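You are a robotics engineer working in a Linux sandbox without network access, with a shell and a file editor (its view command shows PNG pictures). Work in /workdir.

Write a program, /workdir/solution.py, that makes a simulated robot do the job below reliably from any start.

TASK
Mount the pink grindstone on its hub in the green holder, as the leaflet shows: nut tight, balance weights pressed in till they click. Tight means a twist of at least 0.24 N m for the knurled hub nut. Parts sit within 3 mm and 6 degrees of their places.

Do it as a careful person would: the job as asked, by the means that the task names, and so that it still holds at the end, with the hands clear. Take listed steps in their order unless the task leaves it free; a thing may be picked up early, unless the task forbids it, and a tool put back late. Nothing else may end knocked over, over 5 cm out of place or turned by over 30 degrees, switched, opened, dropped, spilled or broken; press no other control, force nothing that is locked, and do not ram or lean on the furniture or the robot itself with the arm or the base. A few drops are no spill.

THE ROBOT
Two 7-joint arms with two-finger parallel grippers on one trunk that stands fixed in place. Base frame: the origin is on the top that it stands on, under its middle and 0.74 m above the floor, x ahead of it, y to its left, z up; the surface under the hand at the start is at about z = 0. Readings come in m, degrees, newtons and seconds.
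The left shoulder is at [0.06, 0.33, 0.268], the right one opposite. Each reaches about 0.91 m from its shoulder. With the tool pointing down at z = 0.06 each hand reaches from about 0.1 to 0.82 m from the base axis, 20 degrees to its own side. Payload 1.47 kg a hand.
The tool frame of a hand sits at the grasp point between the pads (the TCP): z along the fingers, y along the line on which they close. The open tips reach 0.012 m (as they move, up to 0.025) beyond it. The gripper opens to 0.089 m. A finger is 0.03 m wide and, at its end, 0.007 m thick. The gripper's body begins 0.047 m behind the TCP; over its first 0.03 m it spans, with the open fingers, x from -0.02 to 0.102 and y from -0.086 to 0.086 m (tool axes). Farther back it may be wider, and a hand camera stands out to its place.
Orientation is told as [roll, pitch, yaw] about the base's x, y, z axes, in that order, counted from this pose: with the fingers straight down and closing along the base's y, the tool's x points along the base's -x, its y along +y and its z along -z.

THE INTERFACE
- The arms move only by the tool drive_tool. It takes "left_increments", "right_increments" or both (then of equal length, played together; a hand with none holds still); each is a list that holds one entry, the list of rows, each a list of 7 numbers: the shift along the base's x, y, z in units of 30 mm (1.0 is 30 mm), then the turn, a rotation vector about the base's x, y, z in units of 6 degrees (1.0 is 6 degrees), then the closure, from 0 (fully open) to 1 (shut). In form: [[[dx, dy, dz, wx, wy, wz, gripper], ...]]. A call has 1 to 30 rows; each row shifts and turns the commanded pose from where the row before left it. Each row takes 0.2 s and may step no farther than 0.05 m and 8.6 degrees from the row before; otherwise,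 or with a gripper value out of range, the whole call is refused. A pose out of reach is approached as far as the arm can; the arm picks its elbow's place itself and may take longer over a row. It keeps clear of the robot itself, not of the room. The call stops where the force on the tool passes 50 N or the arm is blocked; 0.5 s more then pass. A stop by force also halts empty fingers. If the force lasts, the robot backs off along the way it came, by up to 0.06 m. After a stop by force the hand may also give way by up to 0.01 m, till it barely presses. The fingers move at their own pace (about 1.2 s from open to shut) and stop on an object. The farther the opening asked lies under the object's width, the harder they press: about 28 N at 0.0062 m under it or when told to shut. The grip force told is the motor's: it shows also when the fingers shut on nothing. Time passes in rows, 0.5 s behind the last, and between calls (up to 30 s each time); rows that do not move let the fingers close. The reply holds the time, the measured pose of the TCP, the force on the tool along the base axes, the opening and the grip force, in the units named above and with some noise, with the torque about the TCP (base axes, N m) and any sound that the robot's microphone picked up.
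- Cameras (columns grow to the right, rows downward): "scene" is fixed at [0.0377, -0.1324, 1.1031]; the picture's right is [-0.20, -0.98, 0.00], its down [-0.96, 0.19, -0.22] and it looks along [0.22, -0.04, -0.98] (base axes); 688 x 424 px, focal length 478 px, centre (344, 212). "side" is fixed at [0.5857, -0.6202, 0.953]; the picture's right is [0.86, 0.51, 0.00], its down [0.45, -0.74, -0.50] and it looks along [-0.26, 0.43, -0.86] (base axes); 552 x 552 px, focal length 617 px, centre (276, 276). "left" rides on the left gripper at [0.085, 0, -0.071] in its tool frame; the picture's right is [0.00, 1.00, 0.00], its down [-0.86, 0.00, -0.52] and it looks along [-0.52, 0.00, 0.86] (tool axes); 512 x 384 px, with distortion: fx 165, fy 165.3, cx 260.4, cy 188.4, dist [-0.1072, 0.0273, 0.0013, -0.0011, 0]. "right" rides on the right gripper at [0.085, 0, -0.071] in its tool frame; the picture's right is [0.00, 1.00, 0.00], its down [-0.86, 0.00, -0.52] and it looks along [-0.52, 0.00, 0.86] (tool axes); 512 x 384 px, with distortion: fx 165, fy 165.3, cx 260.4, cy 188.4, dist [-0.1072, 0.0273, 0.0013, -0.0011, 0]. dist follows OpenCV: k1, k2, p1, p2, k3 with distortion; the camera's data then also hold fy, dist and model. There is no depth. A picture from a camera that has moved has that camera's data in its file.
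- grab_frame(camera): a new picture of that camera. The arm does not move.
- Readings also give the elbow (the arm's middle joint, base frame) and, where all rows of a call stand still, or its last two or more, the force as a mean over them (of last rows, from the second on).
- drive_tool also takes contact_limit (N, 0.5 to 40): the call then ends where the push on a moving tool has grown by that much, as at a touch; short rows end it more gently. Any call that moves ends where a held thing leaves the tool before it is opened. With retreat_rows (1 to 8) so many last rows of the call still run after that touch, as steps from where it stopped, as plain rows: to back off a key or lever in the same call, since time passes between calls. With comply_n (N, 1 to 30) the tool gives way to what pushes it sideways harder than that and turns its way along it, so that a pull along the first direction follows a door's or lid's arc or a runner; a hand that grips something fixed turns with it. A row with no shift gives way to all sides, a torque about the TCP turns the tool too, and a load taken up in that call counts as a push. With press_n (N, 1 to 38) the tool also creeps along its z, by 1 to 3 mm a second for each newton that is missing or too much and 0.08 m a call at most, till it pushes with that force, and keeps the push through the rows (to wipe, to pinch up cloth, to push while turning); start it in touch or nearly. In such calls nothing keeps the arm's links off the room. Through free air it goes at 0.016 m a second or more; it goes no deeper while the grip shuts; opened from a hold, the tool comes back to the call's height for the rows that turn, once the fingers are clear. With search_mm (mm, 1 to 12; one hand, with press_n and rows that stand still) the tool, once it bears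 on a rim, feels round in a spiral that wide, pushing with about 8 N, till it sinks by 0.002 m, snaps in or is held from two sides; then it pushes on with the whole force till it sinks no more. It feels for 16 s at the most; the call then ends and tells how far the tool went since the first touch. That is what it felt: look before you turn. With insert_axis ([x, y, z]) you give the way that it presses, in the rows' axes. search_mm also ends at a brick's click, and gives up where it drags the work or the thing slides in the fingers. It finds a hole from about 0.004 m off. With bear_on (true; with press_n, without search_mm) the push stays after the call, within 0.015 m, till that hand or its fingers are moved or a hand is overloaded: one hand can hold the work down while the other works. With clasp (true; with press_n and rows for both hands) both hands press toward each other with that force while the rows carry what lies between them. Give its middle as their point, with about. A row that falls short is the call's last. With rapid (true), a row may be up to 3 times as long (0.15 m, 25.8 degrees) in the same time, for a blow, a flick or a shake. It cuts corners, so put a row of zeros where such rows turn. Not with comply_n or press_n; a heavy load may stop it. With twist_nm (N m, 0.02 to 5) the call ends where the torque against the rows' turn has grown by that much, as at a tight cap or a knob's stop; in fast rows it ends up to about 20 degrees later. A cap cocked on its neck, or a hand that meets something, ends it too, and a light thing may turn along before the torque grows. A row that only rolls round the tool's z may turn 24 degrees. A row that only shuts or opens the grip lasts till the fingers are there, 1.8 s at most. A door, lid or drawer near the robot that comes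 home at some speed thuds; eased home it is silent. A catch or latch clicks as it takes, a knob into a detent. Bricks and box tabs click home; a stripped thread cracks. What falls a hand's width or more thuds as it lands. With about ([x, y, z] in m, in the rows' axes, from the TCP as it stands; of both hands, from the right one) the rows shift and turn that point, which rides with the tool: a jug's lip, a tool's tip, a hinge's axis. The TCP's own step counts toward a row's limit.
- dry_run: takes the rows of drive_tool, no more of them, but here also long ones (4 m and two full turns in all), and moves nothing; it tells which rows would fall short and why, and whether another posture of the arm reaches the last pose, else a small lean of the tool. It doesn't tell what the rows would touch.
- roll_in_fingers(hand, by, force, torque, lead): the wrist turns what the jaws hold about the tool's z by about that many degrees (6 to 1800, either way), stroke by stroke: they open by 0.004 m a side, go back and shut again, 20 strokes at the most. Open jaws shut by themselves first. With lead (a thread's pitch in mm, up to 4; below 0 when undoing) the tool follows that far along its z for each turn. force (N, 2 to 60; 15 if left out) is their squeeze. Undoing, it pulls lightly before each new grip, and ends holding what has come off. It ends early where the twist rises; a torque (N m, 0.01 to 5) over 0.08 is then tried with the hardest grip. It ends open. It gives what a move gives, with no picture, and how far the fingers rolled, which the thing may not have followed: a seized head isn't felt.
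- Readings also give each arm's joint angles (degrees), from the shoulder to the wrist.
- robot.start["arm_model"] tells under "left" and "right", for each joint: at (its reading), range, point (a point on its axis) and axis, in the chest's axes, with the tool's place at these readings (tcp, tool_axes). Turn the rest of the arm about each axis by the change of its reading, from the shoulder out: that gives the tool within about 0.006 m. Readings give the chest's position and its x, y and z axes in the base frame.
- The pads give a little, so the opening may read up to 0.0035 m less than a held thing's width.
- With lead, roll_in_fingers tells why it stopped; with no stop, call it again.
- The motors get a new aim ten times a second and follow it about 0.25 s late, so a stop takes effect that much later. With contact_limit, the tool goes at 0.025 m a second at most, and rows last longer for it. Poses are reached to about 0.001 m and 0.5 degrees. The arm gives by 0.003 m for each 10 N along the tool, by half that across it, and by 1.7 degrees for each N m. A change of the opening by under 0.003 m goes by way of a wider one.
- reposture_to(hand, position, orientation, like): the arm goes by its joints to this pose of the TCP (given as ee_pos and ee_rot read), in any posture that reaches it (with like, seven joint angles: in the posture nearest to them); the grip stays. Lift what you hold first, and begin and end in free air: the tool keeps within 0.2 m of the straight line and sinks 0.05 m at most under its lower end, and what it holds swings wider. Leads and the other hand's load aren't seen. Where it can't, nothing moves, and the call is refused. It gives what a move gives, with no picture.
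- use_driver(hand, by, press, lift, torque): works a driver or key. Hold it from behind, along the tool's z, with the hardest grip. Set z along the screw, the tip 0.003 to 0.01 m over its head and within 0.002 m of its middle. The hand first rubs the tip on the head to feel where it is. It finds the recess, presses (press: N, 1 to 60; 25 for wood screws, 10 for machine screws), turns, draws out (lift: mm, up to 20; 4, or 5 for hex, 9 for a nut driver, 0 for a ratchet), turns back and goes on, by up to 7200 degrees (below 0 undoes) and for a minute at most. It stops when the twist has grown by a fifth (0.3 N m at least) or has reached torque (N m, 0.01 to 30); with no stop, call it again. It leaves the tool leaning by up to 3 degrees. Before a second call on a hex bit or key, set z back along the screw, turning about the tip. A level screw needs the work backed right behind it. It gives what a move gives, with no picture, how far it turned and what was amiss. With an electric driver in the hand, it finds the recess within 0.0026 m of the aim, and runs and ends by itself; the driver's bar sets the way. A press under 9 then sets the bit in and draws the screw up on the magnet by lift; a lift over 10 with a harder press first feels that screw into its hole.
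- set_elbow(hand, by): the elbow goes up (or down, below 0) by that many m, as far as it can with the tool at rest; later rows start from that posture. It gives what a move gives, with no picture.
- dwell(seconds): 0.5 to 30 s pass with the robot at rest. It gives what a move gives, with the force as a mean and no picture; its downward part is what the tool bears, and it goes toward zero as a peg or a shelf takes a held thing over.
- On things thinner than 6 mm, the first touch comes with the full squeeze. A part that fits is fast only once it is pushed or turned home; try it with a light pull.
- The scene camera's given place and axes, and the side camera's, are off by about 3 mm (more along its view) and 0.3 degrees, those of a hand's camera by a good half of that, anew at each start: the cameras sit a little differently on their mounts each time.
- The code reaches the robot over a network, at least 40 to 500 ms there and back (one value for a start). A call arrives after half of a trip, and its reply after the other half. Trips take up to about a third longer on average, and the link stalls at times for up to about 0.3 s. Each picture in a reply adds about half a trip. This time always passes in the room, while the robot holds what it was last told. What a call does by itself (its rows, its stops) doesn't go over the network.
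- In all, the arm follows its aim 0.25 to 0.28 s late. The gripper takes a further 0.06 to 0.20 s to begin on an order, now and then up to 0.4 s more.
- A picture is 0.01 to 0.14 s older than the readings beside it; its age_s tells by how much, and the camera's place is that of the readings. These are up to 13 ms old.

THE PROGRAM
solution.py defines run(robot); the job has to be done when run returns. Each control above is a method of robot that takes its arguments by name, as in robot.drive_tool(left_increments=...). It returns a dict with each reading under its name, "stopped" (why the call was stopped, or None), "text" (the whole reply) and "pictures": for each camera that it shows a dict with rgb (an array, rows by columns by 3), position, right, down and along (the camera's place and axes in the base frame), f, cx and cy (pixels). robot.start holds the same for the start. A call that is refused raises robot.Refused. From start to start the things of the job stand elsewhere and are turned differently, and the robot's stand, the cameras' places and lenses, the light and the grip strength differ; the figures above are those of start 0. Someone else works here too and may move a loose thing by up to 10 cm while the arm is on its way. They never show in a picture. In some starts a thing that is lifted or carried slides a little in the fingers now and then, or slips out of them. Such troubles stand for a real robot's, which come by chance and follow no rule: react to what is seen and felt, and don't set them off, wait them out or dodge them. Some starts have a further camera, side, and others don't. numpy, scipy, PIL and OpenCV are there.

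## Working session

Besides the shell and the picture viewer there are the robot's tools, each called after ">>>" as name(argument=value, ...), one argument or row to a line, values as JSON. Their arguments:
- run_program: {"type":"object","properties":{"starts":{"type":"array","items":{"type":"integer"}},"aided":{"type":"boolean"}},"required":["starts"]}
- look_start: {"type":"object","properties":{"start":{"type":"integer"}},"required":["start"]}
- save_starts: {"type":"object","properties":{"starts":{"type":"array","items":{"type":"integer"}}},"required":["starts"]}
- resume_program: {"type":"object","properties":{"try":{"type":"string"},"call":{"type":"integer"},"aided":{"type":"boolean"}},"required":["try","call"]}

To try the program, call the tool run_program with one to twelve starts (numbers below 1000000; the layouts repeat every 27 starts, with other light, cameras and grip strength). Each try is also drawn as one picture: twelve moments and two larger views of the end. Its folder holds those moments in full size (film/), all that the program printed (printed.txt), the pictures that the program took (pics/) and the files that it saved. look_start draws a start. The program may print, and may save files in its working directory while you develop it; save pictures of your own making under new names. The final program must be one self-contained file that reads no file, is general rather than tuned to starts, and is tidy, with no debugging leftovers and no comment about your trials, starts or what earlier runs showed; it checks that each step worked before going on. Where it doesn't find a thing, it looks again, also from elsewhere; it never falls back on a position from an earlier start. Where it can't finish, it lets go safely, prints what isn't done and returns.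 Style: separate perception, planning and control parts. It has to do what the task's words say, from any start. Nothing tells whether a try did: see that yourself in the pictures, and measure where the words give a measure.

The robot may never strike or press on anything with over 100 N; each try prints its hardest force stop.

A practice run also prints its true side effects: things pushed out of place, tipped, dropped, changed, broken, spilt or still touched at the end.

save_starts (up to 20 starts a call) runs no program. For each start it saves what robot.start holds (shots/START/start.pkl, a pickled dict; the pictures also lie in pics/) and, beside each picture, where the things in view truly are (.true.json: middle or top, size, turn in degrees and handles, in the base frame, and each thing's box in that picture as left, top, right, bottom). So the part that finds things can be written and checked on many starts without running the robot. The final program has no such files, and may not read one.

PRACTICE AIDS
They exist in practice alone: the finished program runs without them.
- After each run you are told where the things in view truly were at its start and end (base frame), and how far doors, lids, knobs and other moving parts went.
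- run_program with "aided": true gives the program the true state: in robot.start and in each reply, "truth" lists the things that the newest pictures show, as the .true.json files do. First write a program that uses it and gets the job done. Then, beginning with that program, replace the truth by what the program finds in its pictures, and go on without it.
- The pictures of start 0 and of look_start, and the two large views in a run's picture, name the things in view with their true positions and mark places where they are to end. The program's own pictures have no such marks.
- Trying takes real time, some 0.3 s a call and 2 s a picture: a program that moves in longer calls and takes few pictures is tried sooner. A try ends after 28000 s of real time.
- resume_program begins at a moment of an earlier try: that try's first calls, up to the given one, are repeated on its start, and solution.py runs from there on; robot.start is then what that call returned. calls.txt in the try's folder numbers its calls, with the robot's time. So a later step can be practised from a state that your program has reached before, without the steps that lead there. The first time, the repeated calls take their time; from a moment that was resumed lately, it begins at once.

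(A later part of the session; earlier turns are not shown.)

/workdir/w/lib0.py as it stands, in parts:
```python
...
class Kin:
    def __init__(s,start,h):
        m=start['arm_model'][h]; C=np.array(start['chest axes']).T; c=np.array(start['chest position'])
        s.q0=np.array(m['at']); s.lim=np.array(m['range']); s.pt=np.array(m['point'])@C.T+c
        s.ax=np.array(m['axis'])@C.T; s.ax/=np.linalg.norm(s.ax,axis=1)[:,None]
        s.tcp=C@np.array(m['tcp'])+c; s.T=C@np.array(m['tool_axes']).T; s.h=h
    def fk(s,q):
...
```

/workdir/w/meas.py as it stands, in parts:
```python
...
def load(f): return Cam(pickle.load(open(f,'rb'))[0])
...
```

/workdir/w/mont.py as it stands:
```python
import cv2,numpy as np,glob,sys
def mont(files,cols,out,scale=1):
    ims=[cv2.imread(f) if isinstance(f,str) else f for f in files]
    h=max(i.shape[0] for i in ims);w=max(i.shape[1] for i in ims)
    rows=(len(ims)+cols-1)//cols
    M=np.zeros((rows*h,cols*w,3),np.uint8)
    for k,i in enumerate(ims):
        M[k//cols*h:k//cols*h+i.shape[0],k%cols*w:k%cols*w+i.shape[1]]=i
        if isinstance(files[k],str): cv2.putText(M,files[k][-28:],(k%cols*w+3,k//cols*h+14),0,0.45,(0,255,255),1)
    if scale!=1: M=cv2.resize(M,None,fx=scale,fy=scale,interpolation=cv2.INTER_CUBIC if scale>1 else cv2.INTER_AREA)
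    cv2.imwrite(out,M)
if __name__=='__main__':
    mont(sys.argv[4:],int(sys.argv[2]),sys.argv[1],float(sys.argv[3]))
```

View /workdir/w/a.png

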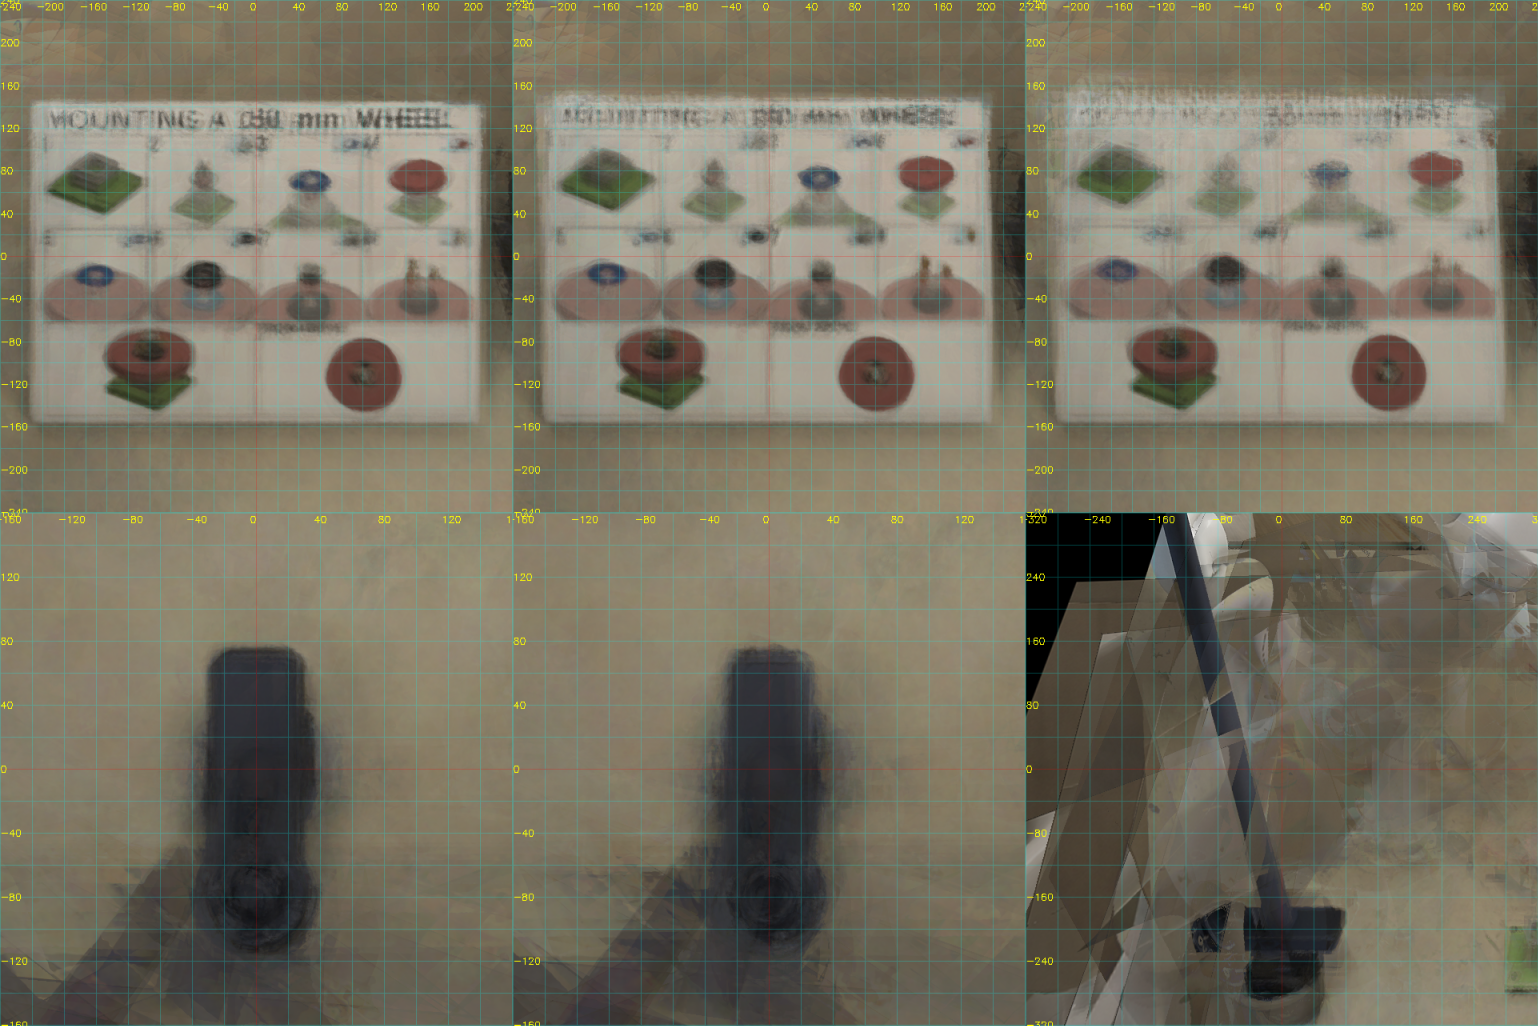

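```bash
mkdir -p /workdir/src && cd /workdir/src && cat > p1_model.py <<'E'
"""Mounts a grindstone on its hub in the holder, in the order of the leaflet:
hub, blotter, stone, blotter, outer flange, nut, three balance weights.

The file has five parts: model, perception, planning, control and the job itself.
Lengths are in metres and angles in degrees, in the robot's base frame unless said otherwise.
"""
import itertools
from dataclasses import dataclass, field, replace

import cv2
import numpy as np
from scipy import ndimage
from scipy.optimize import least_squares
from scipy.spatial.transform import Rotation

# ======================================================================================
# Model: the parts, the bench and the robot
# ======================================================================================

HANDS = ("left", "right")
UP = np.array([0.0, 0.0, 1.0])
TOOL_DOWN = np.diag([-1.0, 1.0, -1.0])


class Trouble(Exception):
    """A step did not work; the message tells what was seen or felt."""


def unit(vectors):
    return vectors / np.maximum(np.linalg.norm(vectors, axis=-1, keepdims=True), 1e-12)


def heading(angle):
    """Level unit vector(s) at an angle from the base's x."""
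    angle = np.radians(angle)
    return np.stack([np.cos(angle), np.sin(angle), np.zeros_like(angle)], axis=-1)


def azimuth(vector):
    return np.degrees(np.arctan2(vector[..., 1], vector[..., 0]))


def wrap(angle, period=360.0):
    return (angle + period / 2) % period - period / 2


def turn(vector):
    """Rotation matrix of a rotation vector."""
    return Rotation.from_rotvec(np.array(vector, float), degrees=True).as_matrix()


def tool_rotation(pitch, yaw):
    """Tool axes with a level closing line; a positive pitch raises the hand's camera."""
    return turn(np.multiply.outer(yaw, UP)) @ turn([0, pitch, 0]) @ TOOL_DOWN


def level_gap(a, b):
    return np.linalg.norm((a - b)[..., :2], axis=-1)


def lattice(*ranges):
    """All combinations of the values given for each coordinate, one to a row."""
    return np.stack(np.meshgrid(*ranges, indexing="ij"), axis=-1).reshape(-1, len(ranges))


def spaced(low, high, step):
    return np.linspace(low, high, int(np.ceil((high - low) / step - 1e-9)) + 1)


def other(hand):
    return HANDS[1 - HANDS.index(hand)]


@dataclass(frozen=True)
class Shape:
    """A turned part: its sections as (radius, bottom, top) from the foot up, and its bore's radius."""
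    sections: tuple
    bore: float = 0.0
    gripped: int = 0

    @property
    def radius(self):
        return max(section[0] for section in self.sections)

    @property
    def height(self):
        return self.sections[-1][2]

    @property
    def grip_width(self):
        return 2 * self.sections[self.gripped][0]


SHAPES = {
    "hub": Shape(((0.0165, 0.0, 0.012), (0.029, 0.012, 0.023), (0.0125, 0.023, 0.049),
                  (0.006, 0.049, 0.069)), gripped=2),
    "blotter": Shape(((0.029, 0.0, 0.002),), bore=0.013),
    "stone": Shape(((0.075, 0.0, 0.016),), bore=0.013),
    "flange": Shape(((0.029, 0.0, 0.012),), bore=0.013),
    "nut": Shape(((0.015, 0.0, 0.019),), bore=0.0065),
    "weight": Shape(((0.003, 0.0, 0.006), (0.006, 0.006, 0.023)), gripped=1),
}
COUNTS = {"stone": 1, "blotter": 2, "flange": 1, "hub": 1, "nut": 1, "weight": 3}
STAND_HEIGHTS = {"stone": 0.030, "blotter": 0.020}

PLATE_HALF, PLATE_TOP = 0.055, 0.010
COLLAR_HALF, COLLAR_TOP = 0.0282, 0.044
HOLE_CIRCLE = 0.022
THREAD_LEAD_MM = 1.75

# Heights of the parts' feet in the finished stack.
HUB_SEAT, LOWER_BLOTTER_SEAT, STONE_SEAT, UPPER_BLOTTER_SEAT = 0.032, 0.055, 0.057, 0.073
FLANGE_SEAT, NUT_SEAT, NUT_START, WEIGHT_SEAT = 0.0743, 0.0863, 0.096, 0.079
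STUD_TOP = HUB_SEAT + SHAPES["hub"].height

LEAFLET_WIDTH, LEAFLET_LENGTH, LEAFLET_SLOPE = 0.42, 0.305, 60.5
# The bench top around the holder: towards the wall behind the leaflet, and to the left.
BENCH_DEPTH, BENCH_WIDTH = (-0.38, 0.45), (-0.60, 0.64)


@dataclass(eq=False)
class Part:
    """Where a part is believed to be: the middle of its foot and its axis from there."""
    kind: str
    foot: np.ndarray
    axis: np.ndarray = field(default_factory=UP.copy)
    mounted: bool = False

    @property
    def shape(self):
        return SHAPES[self.kind]

    @property
    def middle(self):
        return self.foot + self.axis * self.shape.height / 2

    @property
    def lying(self):
        return self.axis[2] < 0.7

    @property
    def frame(self):
        """The least rotation that takes the base's z to the part's axis."""
        across = np.cross(UP, self.axis)
        return turn(unit(across) * np.degrees(np.arctan2(np.linalg.norm(across), self.axis[2])))

    def moved(self, rotation, shift):
        return replace(self, foot=rotation @ self.foot + shift, axis=rotation @ self.axis)

    def seen_from(self, rotation, origin):
        """The part in the axes of a tool."""
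        return self.moved(rotation.T, -rotation.T @ origin)


@dataclass
class Place:
    """A spot on the bench with a direction."""
    origin: np.ndarray
    yaw: float

    def to_base(self, points):
        return np.asarray(points, float) @ turn(self.yaw * UP).T + self.origin

    def to_local(self, points):
        return (points - self.origin) @ turn(self.yaw * UP)


def leaflet_points(across, up):
    """Points of the sheet, in the axes of a Place at the middle of its lower edge."""
    slope = np.radians(LEAFLET_SLOPE)
    return np.stack(np.broadcast_arrays(up * np.cos(slope), across, up * np.sin(slope)), axis=-1)


def spheres(points, radius):
    """Obstacles are rows of x, y, z and radius."""
    points = np.reshape(points, (-1, 3))
    return np.column_stack([points, np.broadcast_to(radius, len(points))])


FULL_OPENING = 0.0888
FINGER_HALF = 0.0155
CAMERA_IN_TOOL = np.array([0.085, 0.0, -0.071])
MAST = np.vstack([
    spheres(lattice(spaced(-0.10, 0.065, 0.02), [-0.02, 0.0, 0.02], [0.07, 0.09]), 0.016),
    spheres([0.0, 0.0, 0.025], 0.056),
    spheres(np.linspace([0.0, 0.0, 0.1], [-0.23, 0.0, 1.0], 26), 0.026)])


def tip_depth(opening):
    """How far the fingertips reach beyond the TCP."""
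    return np.sqrt(0.055 ** 2 - (opening / 2 - 0.009) ** 2) - 0.03


def hand_boxes(narrow, wide):
    """Boxes (low and high corner, tool axes) that hold the hand at all openings in a range."""
    tip = tip_depth(np.clip(0.018, narrow, wide))
    inner, outer = narrow / 2, wide / 2
    finger = np.array([
        [[-FINGER_HALF, inner, tip - 0.011], [FINGER_HALF, outer + 0.007, tip]],
        [[-FINGER_HALF, inner, tip - 0.042], [FINGER_HALF, outer + 0.014, tip - 0.011]],
        [[-0.02, inner, tip - 0.068], [0.02, outer + 0.032, tip - 0.042]],
        [[-0.02, 0.02, -0.11], [0.02, 0.055 + 0.7 * outer, tip - 0.062]]])
    mirrored = np.sort(finger * [1, -1, 1], axis=1)
    body = np.array([
        [[-0.039, -0.054, -0.15], [0.039, 0.054, -0.052]],
        [[-0.06, -0.03, -0.125], [-0.03, 0.03, -0.08]],
        [[0.03, -0.022, -0.11], [0.113, 0.022, -0.062]],
        [[-0.046, -0.046, -0.25], [0.046, 0.046, -0.15]]])
    return np.concatenate([finger, mirrored, body])


class Chain:
    """Kinematics of one arm; all methods work on many postures at once."""

    def __init__(self, start, hand):
        model = start["arm_model"][hand]
        axes, chest = np.array(start["chest axes"]), np.array(start["chest position"])
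        self.reference = np.array(model["at"])
        self.limits = np.array(model["range"]).T
        self.points = np.array(model["point"]) @ axes + chest
        self.axes = unit(np.array(model["axis"]) @ axes)
        self.tcp = np.array(model["tcp"]) @ axes + chest
        self.tool = (np.array(model["tool_axes"]) @ axes).T
        self.shoulder = self.points[0]
        self.column = spheres(np.linspace(self.shoulder * [1, 1, 0], self.shoulder, 9),
                              [0.066, 0.056, 0.056, 0.056, 0.056, 0.056, 0.06, 0.075, 0.09])

    def forward(self, joints):
        """TCP, tool axes, and a point and the axis of each joint."""
        angles = np.atleast_2d(joints) - self.reference
        rotation, shift = np.tile(np.eye(3), (len(angles), 1, 1)), np.zeros((len(angles), 3))
        points, axes = [], []
        for point, axis, angle in zip(self.points, self.axes, angles.T):
            points.append(rotation @ point + shift)
            axes.append(rotation @ axis)
            rotation = rotation @ turn(np.outer(angle, axis))
            shift = points[-1] - rotation @ point
        return (rotation @ self.tcp + shift, rotation @ self.tool,
                np.stack(points, axis=1), np.stack(axes, axis=1))

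    def links(self, joints):
        """Spheres along the upper arm, the forearm and the wrist."""
        points = self.forward(joints)[2]
        spans = ((1, 3, [0.08] * 5), (3, 5, [0.08, 0.075, 0.065, 0.06, 0.06, 0.07]), (5, 6, [0.07, 0.05]))
        rows = []
        for first, last, radii in spans:
            for step, radius in enumerate(radii, 1):
                centre = points[:, first] + (points[:, last] - points[:, first]) * step / len(radii)
                rows.append(spheres(centre, radius))
        return np.stack(rows, axis=1)

    def seed(self, positions, rotations):
        """Elbow-up postures that face the poses."""
        joints = np.tile([0.0, 0.0, 0.0, 110.0, 0.0, 70.0, 0.0], (len(positions), 1))
        wrists = positions - 0.25 * rotations[:, :, 2]
        joints[:, 0] = azimuth(wrists - self.shoulder) * np.sign(self.axes[0, 2])
        _, tool, _, axes = self.forward(joints)
        yaw = wrap(azimuth(rotations[:, :, 1]) - azimuth(tool[:, :, 1]))
        joints[:, 6] = yaw * np.sign(axes[:, 6, 2])
        return joints

    def solve(self, positions, rotations, joints):
        """Postures near the given ones that reach the poses, and the strain of each (inf: none)."""
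        joints, mobility = joints.copy(), np.array([1.0, 1.0, 0.4, 1.0, 1.0, 1.0, 1.0])
        unsolved = np.arange(len(joints))
        for _ in range(30):
            tcp, tool, points, axes = self.forward(joints[unsolved])
            twist = Rotation.from_matrix(rotations[unsolved] @ tool.transpose(0, 2, 1)).as_rotvec()
            error = np.hstack([positions[unsolved] - tcp, 0.3 * twist])
            rates = np.concatenate([np.cross(axes, tcp[:, None] - points), 0.3 * axes], axis=2)
            rates *= mobility[:, None]
            normal = rates.transpose(0, 2, 1) @ rates + 2e-4 * np.eye(6)
            step = np.degrees(rates @ np.linalg.solve(normal, error[..., None]))[..., 0] * mobility
            step /= np.maximum(1.0, np.abs(step).max(axis=1, keepdims=True) / 20)
            joints[unsolved] = np.clip(joints[unsolved] + step, self.limits[0] + 3, self.limits[1] - 3)
            unsolved = unsolved[np.linalg.norm(error, axis=1) > 3e-4]
            if not len(unsolved):
                break
        strain = self.strain(joints)
        strain[unsolved] = np.inf
        return joints, strain

    def strain(self, joints):
        """About 0 for an easy posture; 1 and more near a joint's end, twisted or stretched out."""
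        room = np.minimum(joints - self.limits[0], self.limits[1] - joints)
        cramped = np.clip(1 - room / [30, 15, 30, 12, 30, 20, 30], 0, None) ** 2
        twisted = (joints[:, 2] / 70) ** 2 + (joints[:, 4] / 110) ** 2
        stretched = np.clip((55 - joints[:, 3]) / 15, 0, None) ** 2
        return 2.5 * cramped.sum(axis=1) + twisted + stretched
E
cat > p2_perception.py <<'E'


# ======================================================================================
# Perception: from pictures to the places of things
# ======================================================================================

class View:
    """A picture with its camera and with the parts of the robot that may hide things in it.

    Colours are kept as logarithms (lightness, red over green, yellow over blue) and counted from
    the colour of the bench, which takes out the light and the camera's cast.
    """

    def __init__(self, camera, picture, links, hands, bench_colour=None):
        self.camera, self.links, self.hands = camera, links, hands
        left, _, right = np.linalg.svd([picture["right"], picture["down"], picture["along"]])
        self.given_axes, self.given_origin = left @ right, np.array(picture["position"], float)
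        self.axes, self.origin = self.given_axes, self.given_origin
        self.focal = np.array([picture["f"], picture.get("fy", picture["f"])])
        self.centre = np.array([picture["cx"], picture["cy"]])
        self.distortion = picture.get("dist", np.zeros(5))
        red, green, blue = cv2.split(np.log(
            cv2.GaussianBlur(np.asarray(picture["rgb"], np.float32), (0, 0), 0.6) + 12))
        self.colour = cv2.merge([(red + green + blue) / 3, red - green, (red + green) / 2 - blue])
        if bench_colour is None:
            bench = lattice(spaced(0.1, 0.5, 0.02), spaced(-0.45, 0.25, 0.02), [0.0])
            bench = bench[self.sees(bench)]
            bench_colour = np.median(self.colour_at(bench) if len(bench) > 50
                                     else self.colour.reshape(-1, 3), axis=0)
        self.bench_colour = bench_colour
        self.colour -= bench_colour

    def remount(self, error):
        """Allows for a camera that sits shifted and turned on its mount (camera's axes)."""
        self.origin = self.given_origin + error[:3] @ self.given_axes
        self.axes = turn(error[3:]).T @ self.given_axes

    def project(self, points):
        local = (points - self.origin) @ self.axes.T
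        x, y = np.moveaxis(np.clip(local[..., :2] / np.maximum(local[..., 2:], 1e-6), -4, 4), -1, 0)
        k1, k2, p1, p2, k3 = self.distortion
        r2 = x * x + y * y
        radial = 1 + r2 * (k1 + r2 * (k2 + r2 * k3))
        return np.stack([x * radial + 2 * p1 * x * y + p2 * (r2 + 2 * x * x),
                         y * radial + 2 * p2 * x * y + p1 * (r2 + 2 * y * y)], axis=-1) * self.focal + self.centre

    def sample(self, pixels):
        coordinates = [pixels[..., 1], pixels[..., 0]]
        return np.stack([ndimage.map_coordinates(self.colour[..., channel], coordinates, order=1, mode="nearest")
                         for channel in range(3)], axis=-1)

    def colour_at(self, points):
        return self.sample(self.project(points))

    def pixel_size(self, point):
        return np.linalg.norm(point - self.origin, axis=-1) / self.focal[0]

    def sees(self, points):
        """Which points lie in the picture with no part of the robot before them."""
        pixels = self.project(points)
        seen = np.all((pixels > 2) & (pixels < np.array(self.colour.shape[1::-1]) - 3), axis=1)
        rays = points - self.origin
        centres = self.links[:, :3] - self.origin
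        along = unit(rays) @ centres.T
        nearest = np.clip(along, 0, np.linalg.norm(rays, axis=1, keepdims=True))
        gaps = (centres ** 2).sum(axis=1) - 2 * nearest * along + nearest ** 2
        seen &= np.all(gaps > self.links[:, 3] ** 2, axis=1)
        for position, rotation, boxes in self.hands:
            corners = boxes - (self.origin - position) @ rotation
            corners = corners[np.any(corners[:, 0] * corners[:, 1] > 0, axis=1)]
            local = (rays @ rotation + 1e-12)[:, None]
            first, second = corners[:, 0] / local, corners[:, 1] / local
            enter, leave = np.minimum(first, second).max(axis=2), np.maximum(first, second).min(axis=2)
            seen &= ~np.any((enter < leave) & (enter > 0) & (enter < 1), axis=1)
        return seen
E
cd ../w && cat > off.py <<'E'
import glob,pickle,json,sys,time
exec(''.join(open(f).read() for f in sorted(glob.glob('/workdir/src/p[0-9]*.py'))))
from mont import mont
np.set_printoptions(precision=3,suppress=True,linewidth=200)
LAY=pickle.load(open('/workdir/w/layouts.pkl','rb'))
KIND={'wheel hub':'hub','blue card blotter':'blotter','pink grindstone':'stone','outer flange':'flange','knurled hub nut':'nut','brass balance weight':'weight'}
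def rpy(e): return Rotation.from_euler('xyz',e,degrees=True).as_matrix()@TOOL_DOWN
def mkview(c,p,S,ch,bc=None):
    links=np.vstack([MAST]+[ch[h].column for h in HANDS]+[ch[h].links(np.array(S[h+'_joint angles']))[0] for h in HANDS])
    v=View(c,p,links,[(np.array(S[h+'_ee_pos']),rpy(S[h+'_ee_rot']),hand_boxes(S[h+'_gripper_width'],S[h+'_gripper_width'])) for h in HANDS],bc); v.rgb=p['rgb']; return v
def startviews(s):
    S=pickle.load(open(f'/workdir/shots/{s}/start.pkl','rb')); ch={h:Chain(S,h) for h in HANDS}
    return S,[mkview(c,p,S,ch) for c,p in S['pictures'].items()]
E
cat > t.py <<'E'
from off import *
from collections import defaultdict
D=defaultdict(list);ims=[]
for s,l in LAY.items():
    S,V=startviews(s)
    ring=lambda c,r,z:np.array([c[0],c[1],z])+heading(np.arange(0,360,20.))*r
    for v in V:
        pts={'holder':[ring(l['H'],0.046,0.01)]}
        for t in l['T']:
            k=KIND.get(t['name'],t['name']);r={'hub':(0.021,0.023),'blotter':(0.021,0.022),'stone':(0.05,0.046),'flange':(0.021,0.012),'nut':(0.011,0.019),'weight':(0.002,0.017),'weight block':(0.01,0.014),'blotter board':(0.01,0.008),'black crate':(0.07,0.1)}.get(k)
            if r and t['tilt']<20: pts.setdefault(k,[]).append(ring(t['centre'],*r))
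            if k=='leaflet':
                P=Place(np.array([*t['centre'][:2],0])-heading(t['yaw']+90.)*0.0965,t['yaw']+90)
                pts[k]=[P.to_base(leaflet_points(np.array([-0.19,-0.17,-0.03,0.03,0.17,0.19]),0.04))]
                pts['wall']=[P.to_base(leaflet_points(np.linspace(-.2,.2,9),0.34))]
                pts['front']=[P.to_base(lattice([-0.02],np.linspace(-.2,.2,9),[0.]))]
        for k,ps in pts.items():
            for p in ps:
                if v.sees(p).all() and v.pixel_size(p[0])<0.003: D[k].append(np.median(v.colour_at(p),0))
        if s in (0,9,20):
            P=lattice(spaced(-0.1,0.7,0.015),spaced(-0.7,0.5,0.015),[0.]);im=v.rgb[:,:,::-1].copy()
            for u in v.project(P[v.sees(P)]): cv2.circle(im,tuple(int(x) for x in u),1,(255,255,0),-1)
            ims.append(im)
for k,d in D.items():
    d=np.array(d);print(f'{k:14}',len(d),*[np.percentile(d[:,i],[2,10,50,90,98]).round(2) for i in range(3)])
mont(ims,4,'a.png',0.65)
E
python3 t.py
```

```text
holder         80 [-0.35 -0.29 -0.18 -0.07 -0.01] [-0.24 -0.23 -0.19 -0.16 -0.15] [0.02 0.03 0.1  0.17 0.19]
hub            55 [-0.66 -0.36  0.09  0.65  0.83] [-0.09 -0.06 -0.04 -0.02 -0.02] [-0.22 -0.19 -0.14 -0.08 -0.05]
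blotter        101 [-0.76 -0.64 -0.33 -0.23 -0.13] [-0.36 -0.36 -0.34 -0.29 -0.23] [-0.71 -0.7  -0.67 -0.6  -0.53]
stone          63 [-0.17 -0.11  0.07  0.14  0.21] [0.19 0.2  0.21 0.22 0.23] [-0.01 -0.01  0.    0.02  0.02]
flange         57 [-1.19 -1.09 -0.75 -0.34 -0.24] [-0.04 -0.03 -0.02 -0.01  0.  ] [-0.16 -0.16 -0.14 -0.11 -0.06]
weight         198 [-0.85 -0.67 -0.25  0.2   0.42] [-0.04  0.01  0.14  0.19  0.21] [-0.12  0.14  0.48  0.7   0.88]
blotter board  51 [-0.63 -0.45 -0.17 -0.05 -0.01] [0.08 0.08 0.09 0.1  0.1 ] [0.11 0.11 0.13 0.15 0.16]
leaflet        53 [0.02 0.05 0.2  0.36 0.41] [-0.05 -0.04 -0.03 -0.02 -0.02] [-0.15 -0.13 -0.11 -0.08 -0.08]
front          51 [-0.27 -0.19 -0.03  0.11  0.12] [-0.   -0.    0.    0.01  0.01] [-0.02 -0.01  0.    0.01  0.02]
nut            68 [-0.42 -0.28  0.01  0.47  0.64] [-0.08 -0.06 -0.03 -0.01  0.01] [-0.22 -0.17 -0.12 -0.04 -0.02]
weight block   53 [-0.47 -0.34 -0.17 -0.03  0.07] [0.08 0.09 0.11 0.13 0.2 ] [-0.01  0.12  0.16  0.19  0.2 ]
black crate    4 [-1.83 -1.81 -1.72 -1.67 -1.67] [-0.04 -0.04 -0.03 -0.03 -0.03] [-0.15 -0.14 -0.12 -0.1  -0.09]
wall           1 [-1.5 -1.5 -1.5 -1.5 -1.5] [-0. -0. -0. -0. -0.] [-0.02 -0.02 -0.02 -0.02 -0.02]
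```

View /workdir/w/a.png

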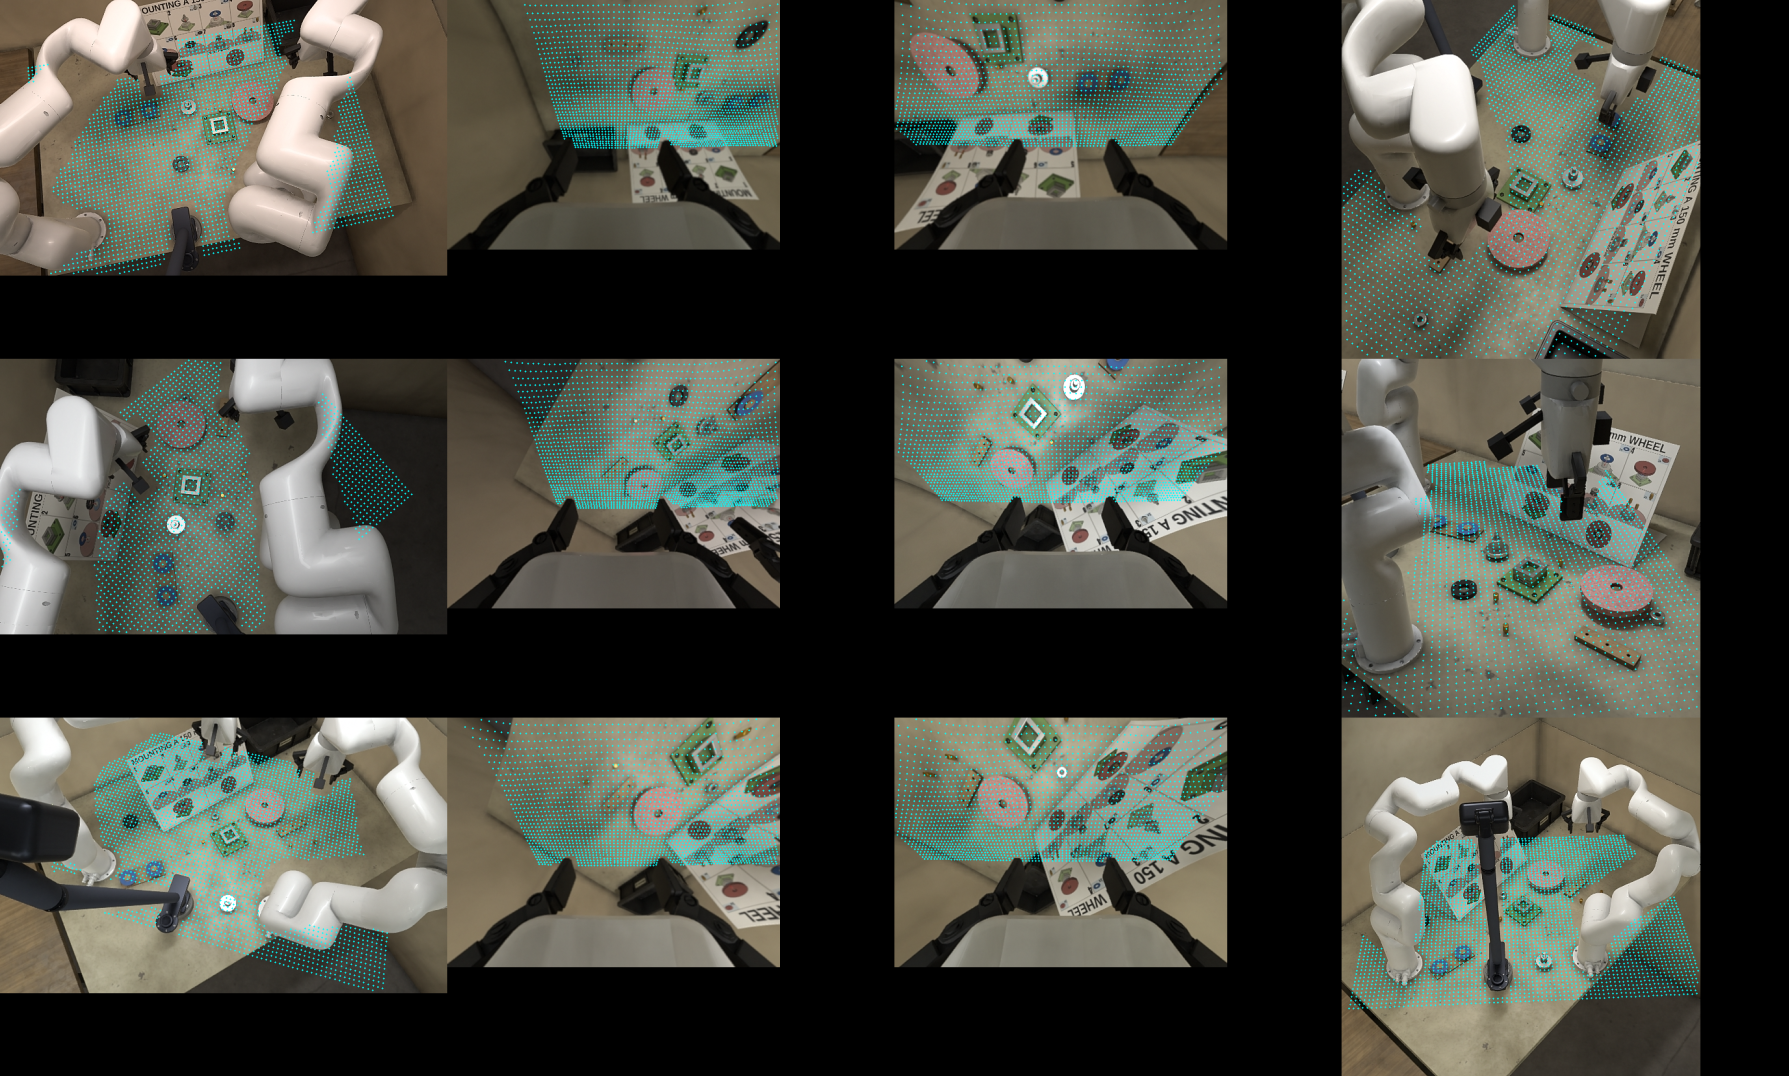

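```bash
cd /workdir/src && cat > p2_perception.py <<'E'


# ======================================================================================
# Perception: from pictures to the places of things
# ======================================================================================

class View:
    """A picture with its camera and with the parts of the robot that may hide things in it.

    Colours are divided by that of the bench, which takes out the light and the camera's cast.
    """
    CONTRASTS = np.array([[0.33, 0.33, 0.33], [2.0, -2.0, 0.0], [1.0, 1.0, -2.0]]).T

    def __init__(self, camera, picture, links, hands, bench_colour=None):
        self.camera, self.links, self.hands = camera, links, hands
        left, _, right = np.linalg.svd([picture["right"], picture["down"], picture["along"]])
        self.given_axes, self.given_origin = left @ right, np.array(picture["position"], float)
        self.axes, self.origin = self.given_axes, self.given_origin
        self.focal = np.array([picture["f"], picture.get("fy", picture["f"])])
        self.centre = np.array([picture["cx"], picture["cy"]])
        self.distortion = picture.get("dist", np.zeros(5))
        self.colour = cv2.GaussianBlur(np.asarray(picture["rgb"], np.float32), (0, 0), 0.6)
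        self.bench_colour = self.measure_bench() if bench_colour is None else bench_colour
        self.colour /= self.bench_colour

    def measure_bench(self):
        bench = lattice(spaced(0.1, 0.5, 0.02), spaced(-0.45, 0.25, 0.02), [0.0])
        bench = bench[self.sees(bench)]
        colours = self.sample(self.project(bench)) if len(bench) > 50 else self.colour.reshape(-1, 3)
        levels = colours.sum(axis=1, keepdims=True) + 1
        return np.median(colours / levels, axis=0) * np.median(levels)

    def remount(self, error):
        """Allows for a camera that sits shifted and turned on its mount (camera's axes)."""
        self.origin = self.given_origin + error[:3] @ self.given_axes
        self.axes = turn(error[3:]).T @ self.given_axes

    def project(self, points):
        local = (points - self.origin) @ self.axes.T
        x, y = np.moveaxis(np.clip(local[..., :2] / np.maximum(local[..., 2:], 1e-6), -4, 4), -1, 0)
        k1, k2, p1, p2, k3 = self.distortion
        r2 = x * x + y * y
        radial = 1 + r2 * (k1 + r2 * (k2 + r2 * k3))
        bent = np.stack([x * radial + 2 * p1 * x * y + p2 * (r2 + 2 * x * x),
                         y * radial + 2 * p2 * x * y + p1 * (r2 + 2 * y * y)], axis=-1)
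        return bent * self.focal + self.centre

    def sample(self, pixels):
        table = pixels.reshape(-1, pixels.shape[-2], 2).astype(np.float32)
        colours = cv2.remap(self.colour, table, None, cv2.INTER_LINEAR, borderMode=cv2.BORDER_REPLICATE)
        return colours.reshape(pixels.shape[:-1] + (3,))

    def contrast(self, pixels, directions):
        """The change of colour over one pixel along each direction."""
        change = self.sample(pixels + 0.75 * directions) - self.sample(pixels - 0.75 * directions)
        return np.linalg.norm(change @ self.CONTRASTS, axis=-1) / 1.5

    def pixel_size(self, points):
        return np.linalg.norm(points - self.origin, axis=-1) / self.focal[0]

    def sees(self, points):
        """Which points lie in the picture with no part of the robot before them."""
        pixels = self.project(points)
        seen = np.all((pixels > 2) & (pixels < np.array(self.colour.shape[1::-1]) - 3), axis=1)
        rays = points - self.origin
        centres = self.links[:, :3] - self.origin
        along = unit(rays) @ centres.T
        nearest = np.clip(along, 0, np.linalg.norm(rays, axis=1, keepdims=True))
        gaps = (centres ** 2).sum(axis=1) - 2 * nearest * along + nearest ** 2
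        seen &= np.all(gaps > self.links[:, 3] ** 2, axis=1)
        for position, rotation, boxes in self.hands:
            corners = boxes - (self.origin - position) @ rotation
            corners = corners[np.any(corners[:, 0] * corners[:, 1] > 0, axis=1)]
            local = (rays @ rotation + 1e-12)[:, None]
            first, second = corners[:, 0] / local, corners[:, 1] / local
            enter, leave = np.minimum(first, second).max(axis=2), np.maximum(first, second).min(axis=2)
            seen &= ~np.any((enter < leave) & (enter > 0) & (enter < 1), axis=1)
        return seen


def ramp(values, zero, one):
    return np.clip((values - zero) / (one - zero), 0, 1)


MATERIALS = {
    "green": lambda light, red, yellow: ramp(red, -0.05, -0.14) * ramp(yellow, -0.25, -0.1),
    "pink": lambda light, red, yellow: ramp(red, 0.06, 0.16) * ramp(yellow - 0.6 * red, 0.04, -0.03),
    "blue": lambda light, red, yellow: ramp(yellow, -0.25, -0.45) * ramp(red, -0.08, -0.16),
    "brass": lambda light, red, yellow: ramp(yellow, 0.2, 0.42) * ramp(red, -0.1, -0.02),
    "wood": lambda light, red, yellow: ramp(red, 0.03, 0.07) * ramp(yellow - 0.6 * red, 0.0, 0.04),
    "grey": lambda light, red, yellow: ramp(yellow, -0.025, -0.09) * ramp(red, -0.2, -0.12),
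    "dark": lambda light, red, yellow: ramp(light, -0.15, -0.7) * ramp(yellow, 0.02, -0.05),
    "black": lambda light, red, yellow: ramp(light, -0.7, -1.2),
}


def likeness(colours, material):
    """How much each colour looks like a material, from 0 to 1."""
    red, green, blue = np.moveaxis(np.log((colours + 0.1) / 1.1), -1, 0)
    return MATERIALS[material]((red + green + blue) / 3, red - green, (red + green) / 2 - blue)


def ring(inner, outer):
    points = lattice(*[spaced(-outer, outer, 0.001)] * 2)
    radii = np.linalg.norm(points, axis=1)
    return points[(radii >= inner) & (radii <= outer)]


def oblong(half_x, half_y, band=1.0):
    """Points of a rectangle, or of a band along the inside of its edge."""
    points = lattice(spaced(-half_x, half_x, 0.002), spaced(-half_y, half_y, 0.002))
    return points[np.any(np.abs(points) >= [half_x - band, half_y - band], axis=1)]


def leaflet_pattern():
    pattern = [("grey", 0.0, oblong(0.01, 0.2) - [0.015, 0], -0.25)]
    across = spaced(-LEAFLET_WIDTH / 2 - 0.04, LEAFLET_WIDTH / 2 + 0.04, 0.002)
    inward = LEAFLET_WIDTH / 2 - np.abs(across)
    for up, share in ((0.012, 0.3), (0.08, 0.2), (0.17, 0.25), (0.26, 0.25)):
        points = leaflet_points(across, up)
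        for chosen, weight in ((inward > 0, 0.5), ((inward > 0) & (inward < 0.04), 0.5), (inward < 0, -0.6)):
            pattern.append(("grey", points[0, 2], points[chosen, :2], share * weight))
    return pattern


# What each thing looks like from above: material, height, where, and how much that counts.
PATTERNS = {
    "holder": [("green", PLATE_TOP, oblong(0.054, 0.054, 0.014), 1.0),
               ("green", PLATE_TOP, oblong(0.07, 0.07, 0.014), -1.0)],
    "leaflet": leaflet_pattern(),
    "crate": [("black", 0.1, oblong(0.1, 0.15), 0.5), ("black", 0.02, oblong(0.09, 0.14), 0.5),
              ("black", 0.0, oblong(0.13, 0.18, 0.025), -0.2)],
    "block": [("wood", 0.014, oblong(0.0625, 0.017), 1.0), ("pink", 0.046, oblong(0.0625, 0.017), 0.25),
              ("wood", 0.014, oblong(0.0765, 0.031, 0.01), -0.7)],
    "board": [("wood", 0.008, oblong(0.08, 0.03), 1.0), ("blue", 0.022, oblong(0.08, 0.03), 1.0),
              ("wood", 0.008, oblong(0.095, 0.045, 0.01), -0.7)],
    "stone": [("pink", 0.016, ring(0.055, 0.074), 1.0), ("pink", 0.016, ring(0.077, 0.095), -0.8)],
    "blotter": [("blue", 0.002, ring(0.014, 0.028), 1.0), ("blue", 0.002, ring(0.0, 0.011), -0.4),
                ("blue", 0.002, ring(0.031, 0.04), -0.8)],
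    "flange": [("dark", 0.012, ring(0.014, 0.028), 1.0), ("dark", 0.012, ring(0.033, 0.042), -1.0),
               ("grey", 0.004, ring(0.0, 0.008), -0.3), ("grey", 0.012, ring(0.014, 0.028), 0.3)],
    "hub": [("grey", 0.023, ring(0.014, 0.028), 0.8), ("grey", 0.023, ring(0.0, 0.01), 0.2),
            ("grey", 0.023, ring(0.033, 0.042), -1.0)],
    "nut": [("grey", 0.019, ring(0.007, 0.0145), 1.0), ("grey", 0.019, ring(0.019, 0.028), -1.5)],
    "weight": [("brass", 0.021, ring(0.0, 0.005), 0.5), ("brass", 0.011, ring(0.0, 0.005), 0.5),
               ("brass", 0.015, ring(0.016, 0.022), -1.0)],
    "lying weight": [("brass", 0.007, ring(0.0, 0.007), 1.0), ("brass", 0.007, ring(0.016, 0.022), -1.0)],
}


class Chart:
    """Pictures laid over each other on level planes, to look for patterns in."""
    COARSE = 4

    def __init__(self, views, low, high, step):
        self.views, self.step = views, step
        cells = np.ceil((np.asarray(high) - low)[:2] / step / self.COARSE).astype(int)
        self.size = tuple(cells * self.COARSE)
        self.points = self.grid(low, self.size, step)
        self.coarse_points = self.grid(low, cells, step * self.COARSE)
        self.trusts, self.layers = {}, {}

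    @staticmethod
    def grid(low, size, step):
        x, y = (low[i] + (np.arange(size[i]) + 0.5) * step for i in range(2))
        return lattice(x, y, [0.0]).reshape(*size, 3)

    def enlarge(self, coarse):
        return cv2.resize(coarse.astype(np.float32), self.size[::-1], interpolation=cv2.INTER_LINEAR)

    def trust(self, height):
        """How much each picture counts at each point: most where it is fine and looks steeply down."""
        height = round(height / 0.05) * 0.05 + 0.01
        if height not in self.trusts:
            points = self.coarse_points.reshape(-1, 3) + height * UP
            trusts = [view.sees(points) * ramp(unit(view.origin - points)[:, 2], 0.15, 0.8)
                      / (1 + (view.pixel_size(points) / 0.002) ** 3) for view in self.views]
            self.trusts[height] = [self.enlarge(t.reshape(self.coarse_points.shape[:2])) for t in trusts]
        return self.trusts[height]

    def layer(self, material, height):
        if (material, height) not in self.layers:
            total, trusts = np.zeros(self.size, np.float32), self.trust(height)
            for view, trust in zip(self.views, trusts):
                pixels = self.enlarge(view.project(self.coarse_points + height * UP))
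                total += trust * likeness(view.sample(pixels), material)
            self.layers[material, height] = total / np.maximum(sum(trusts), 0.05)
        return self.layers[material, height]

    def match(self, name, yaw=0.0, lift=0.0):
        """How well a pattern fits at each point."""
        score = np.zeros(self.size, np.float32)
        for material, height, points, weight in PATTERNS[name]:
            cells = np.rint(points @ turn(yaw * UP)[:2, :2].T / self.step).astype(int)
            half = np.abs(cells).max()
            kernel = np.zeros((2 * half + 1,) * 2, np.float32)
            np.add.at(kernel, tuple((cells + half).T), weight / len(cells))
            score += cv2.filter2D(self.layer(material, height + lift), -1, kernel, borderType=cv2.BORDER_CONSTANT)
        return score

    def best_place(self, name, yaws, allowed=True):
        """The place where a pattern fits best, and how well."""
        best, best_score = None, -np.inf
        for yaw in yaws:
            score = np.where(allowed, self.match(name, yaw), -1)
            if score.max() > best_score:
                best, best_score = Place(self.points.reshape(-1, 3)[score.argmax()], float(yaw)), score.max()
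        return best, best_score

    def peaks(self, score, least, count):
        """The best points of a score, each with its value."""
        tops = (score >= least) & (score == ndimage.maximum_filter(score, int(0.024 / self.step) | 1))
        order = np.argsort(-score[tops])[:count]
        return list(zip(self.points[tops][order], score[tops][order]))


def find_holder(views):
    chart = Chart(views, (0.0, -0.6), (0.75, 0.5), 0.003)
    place, score = chart.best_place("holder", np.arange(0, 90, 5))
    return place if score > 0.4 else None


def find_leaflet(views, holder):
    """The leaflet faces one of the holder's sides, from beyond it."""
    chart = Chart(views, holder.origin - 0.6, holder.origin + 0.6, 0.006)
    found = []
    for yaw in holder.yaw + np.arange(0, 360, 90):
        if heading(yaw) @ holder.origin > 0:
            local = Place(holder.origin, yaw).to_local(chart.points)
            behind = (local[..., 0] > 0.08) & (local[..., 0] < 0.35) & (np.abs(local[..., 1]) < 0.35)
            found.append(chart.best_place("leaflet", yaw + np.arange(-21, 22, 3), behind))
    place, score = max(found, key=lambda entry: entry[1])
    return place if score > 0.3 else None
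E
cd ../w && cat > t.py <<'E'
from off import *
for s,l in LAY.items():
    S,V=startviews(s);out=[]
    lf=[t for t in l['T'] if t['name']=='leaflet'][0]
    P=Place(np.array([*lf['centre'][:2],0])-heading(lf['yaw']+90.)*0.0965,lf['yaw']+90)
    for W in (V,[v for v in V if v.camera!='side']):
        t=time.time();h=find_holder(W);f=find_leaflet(W,h)
        out+=[((h.origin[:2]-l['H'])*1000).round(),round(wrap(h.yaw-l['yaw'],90)),f and ((P.to_local(f.origin)[:2]*1000).round(),round(wrap(f.yaw-P.yaw))),round(time.time()-t,1),'|']
    print(s,*out,[v.bench_colour.round() for v in V[1:3]],S['left_ee_pos'],S['right_ee_pos'])
E
python3 t.py | sed 's/array//g; s/, dtype=float32//g'
```

```text
0 [-6. -3.] 0 (([-5., -1.]), 0) 1.0 | [-6. -3.] 0 (([-5., -1.]), 0) 1.0 | [([122., 114.,  92.]), ([122., 112.,  90.])] [0.4627, -0.0056, 0.2678] [0.3817, -0.4377, 0.3398]
1 [-1. -0.] 0 (([3., 1.]), -1) 1.0 | [-1. -0.] 0 (([3., 1.]), -1) 1.0 | [([141., 128., 105.]), ([147., 138., 114.])] [0.4372, 0.1516, 0.2713] [0.4969, -0.3025, 0.2655]
2 [-9. -6.] 0 (([-5.,  2.]), 0) 1.1 | [-9. -6.] 0 (([1., 2.]), 0) 1.0 | [([115., 108.,  87.]), ([135., 126., 105.])] [0.3906, 0.0277, 0.3228] [0.4278, -0.3868, 0.3292]
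3 [-3.  3.] 0 (([-0.,  2.]), -1) 1.0 | [-0. -0.] 0 (([ 3., -1.]), -1) 1.0 | [([147., 142., 119.]), ([102.,  95.,  78.])] [0.3671, 0.1365, 0.3147] [0.3942, -0.2424, 0.2805]
4 [1. 3.] 1 (([ 4., -5.]), -1) 1.0 | [ 1. -0.] 1 (([-3., -3.]), -1) 1.0 | [([177., 164., 139.]), ([164., 141., 113.])] [0.4901, 0.02, 0.2657] [0.1977, -0.5894, 0.2838]
5 [0. 1.] 0 (([2., 1.]), -1) 1.0 | [ 0. -2.] 0 (([ 0., -1.]), 2) 1.0 | [([137., 123.,  98.]), ([159., 144., 113.])] [0.458, 0.0657, 0.2569] [0.4073, -0.4409, 0.3581]
6 [-6. -4.] 0 (([-2.,  5.]), -1) 1.0 | [-3. -4.] 0 (([ 1., -1.]), 2) 1.0 | [([123., 123., 103.]), ([136., 128., 105.])] [0.4565, 0.0778, 0.2581] [0.4371, -0.4045, 0.2853]
7 [ 1. -1.] 0 (([0., 5.]), 0) 1.0 | [ 1. -1.] 0 (([0., 5.]), 0) 0.9 | [([144., 135., 112.]), ([129., 119.,  98.])] [0.3831, 0.08, 0.3137] [0.3816, -0.2615, 0.3318]
8 [ 2. -2.] 0 (([-3., -3.]), -1) 1.0 | [ 2. -2.] 0 (([-3., -3.]), -1) 0.9 | [([162., 144., 114.]), ([173., 157., 127.])] [0.4447, 0.1281, 0.2875] [0.4083, -0.2175, 0.254]
9 [-5. -3.] 0 (([-3.,  6.]), -2) 1.0 | [-2. -3.] 0 (([-0., -4.]), 1) 1.0 | [([120., 111.,  95.]), ([141., 135., 117.])] [0.454, -0.0902, 0.2986] [0.3684, -0.3875, 0.34]
10 [ 1. -9.] 0 (([0., 6.]), -2) 1.0 | [ 1. -9.] 0 (([0., 6.]), -2) 1.0 | [([170., 152., 118.]), ([169., 148., 111.])] [0.4629, 0.0037, 0.3016] [0.3545, -0.2974, 0.3539]
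11 [-0. -5.] 0 (([-0.,  7.]), 0) 1.0 | [-0. -5.] 0 (([-1., -1.]), 0) 1.0 | [([179., 166., 137.]), ([169., 154., 124.])] [0.4983, -0.0128, 0.2736] [0.3833, -0.4879, 0.2621]
12 [-1.  1.] 0 (([ 1., -3.]), -1) 1.0 | [-1.  1.] 0 (([-3.,  1.]), -1) 1.0 | [([144., 126., 100.]), ([157., 142., 114.])] [0.3872, -0.0596, 0.3163] [0.5494, -0.3303, 0.2162]
13 [-0. -0.] 0 (([-3., -1.]), 0) 1.0 | [-0. -0.] 0 (([-3., -1.]), 0) 1.0 | [([141., 128., 102.]), ([147., 131., 104.])] [0.3642, 0.1439, 0.3472] [0.3658, -0.1401, 0.3337]
15 [3. 0.] 0 (([-0.,  4.]), -2) 1.0 | [3. 0.] 0 (([-0.,  4.]), -2) 0.9 | [([148., 135., 111.]), ([130., 119.,  99.])] [0.4627, -0.0143, 0.3475] [0.4101, -0.402, 0.3402]
16 [-1. -1.] 0 (([5., 0.]), -1) 1.0 | [-1. -1.] 0 (([5., 0.]), -1) 0.9 | [([158., 148., 119.]), ([128., 115.,  91.])] [0.4619, 0.0323, 0.2528] [0.4174, -0.4864, 0.274]
17 [-1.  1.] 0 (([-1., -4.]), -1) 1.0 | [-1. -2.] 0 (([ 1., -2.]), -1) 1.0 | [([155., 152., 140.]), ([141., 134., 113.])] [0.39, -0.0366, 0.3061] [0.3001, -0.4561, 0.2678]
18 [ 3. -1.] 0 (([-6.,  6.]), -1) 1.1 | [ 3. -1.] 0 (([-6.,  6.]), -1) 1.0 | [([161., 140., 105.]), ([151., 141., 111.])] [0.3904, -0.0319, 0.3364] [0.3789, -0.517, 0.3075]
19 [-0.  2.] 0 (([-4., -5.]), 0) 1.0 | [-0.  2.] 0 (([-4., -5.]), 0) 1.0 | [([179., 166., 135.]), ([191., 170., 137.])] [0.492, -0.0219, 0.3278] [0.4333, -0.471, 0.3267]
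20 [ 3. -6.] -1 (([-1.,  7.]), 0) 1.0 | [ 3. -6.] -1 (([-1.,  7.]), 0) 0.9 | [([155., 145., 121.]), ([151., 141., 117.])] [0.4625, -0.0203, 0.286] [0.4336, -0.33, 0.2857]
21 [-0.  1.] 0 (([-3., -1.]), -1) 1.0 | [-0.  1.] 0 (([-3.,  5.]), -1) 1.0 | [([162., 153., 127.]), ([160., 144., 113.])] [0.3816, 0.0881, 0.2984] [0.3571, -0.1606, 0.3398]
22 [-2. -4.] 0 (([1., 1.]), -1) 1.0 | [-2. -4.] 0 (([1., 1.]), -1) 1.0 | [([168., 144., 118.]), ([155., 146., 129.])] [0.3872, 0.0593, 0.2922] [0.4447, -0.4135, 0.2553]
23 [ 1. -4.] 0 (([1., 0.]), 1) 1.1 | [ 1. -4.] 0 (([5., 5.]), -2) 1.0 | [([160., 140., 107.]), ([157., 136., 103.])] [0.5015, -0.0078, 0.3084] [0.3695, -0.5234, 0.3289]
24 [0. 0.] 0 (([-1.,  1.]), -1) 1.0 | [0. 0.] 0 (([-1.,  1.]), -1) 1.0 | [([165., 153., 131.]), ([130., 125., 105.])] [0.4626, -0.0167, 0.2927] [0.4176, -0.4859, 0.26]
26 [-2.  0.] 0 (([-1.,  0.]), 0) 1.0 | [-2.  0.] 0 (([-1.,  0.]), 0) 1.0 | [([138., 134., 113.]), ([125., 115.,  97.])] [0.5155, -0.0124, 0.2966] [0.4338, -0.3299, 0.2963]
```

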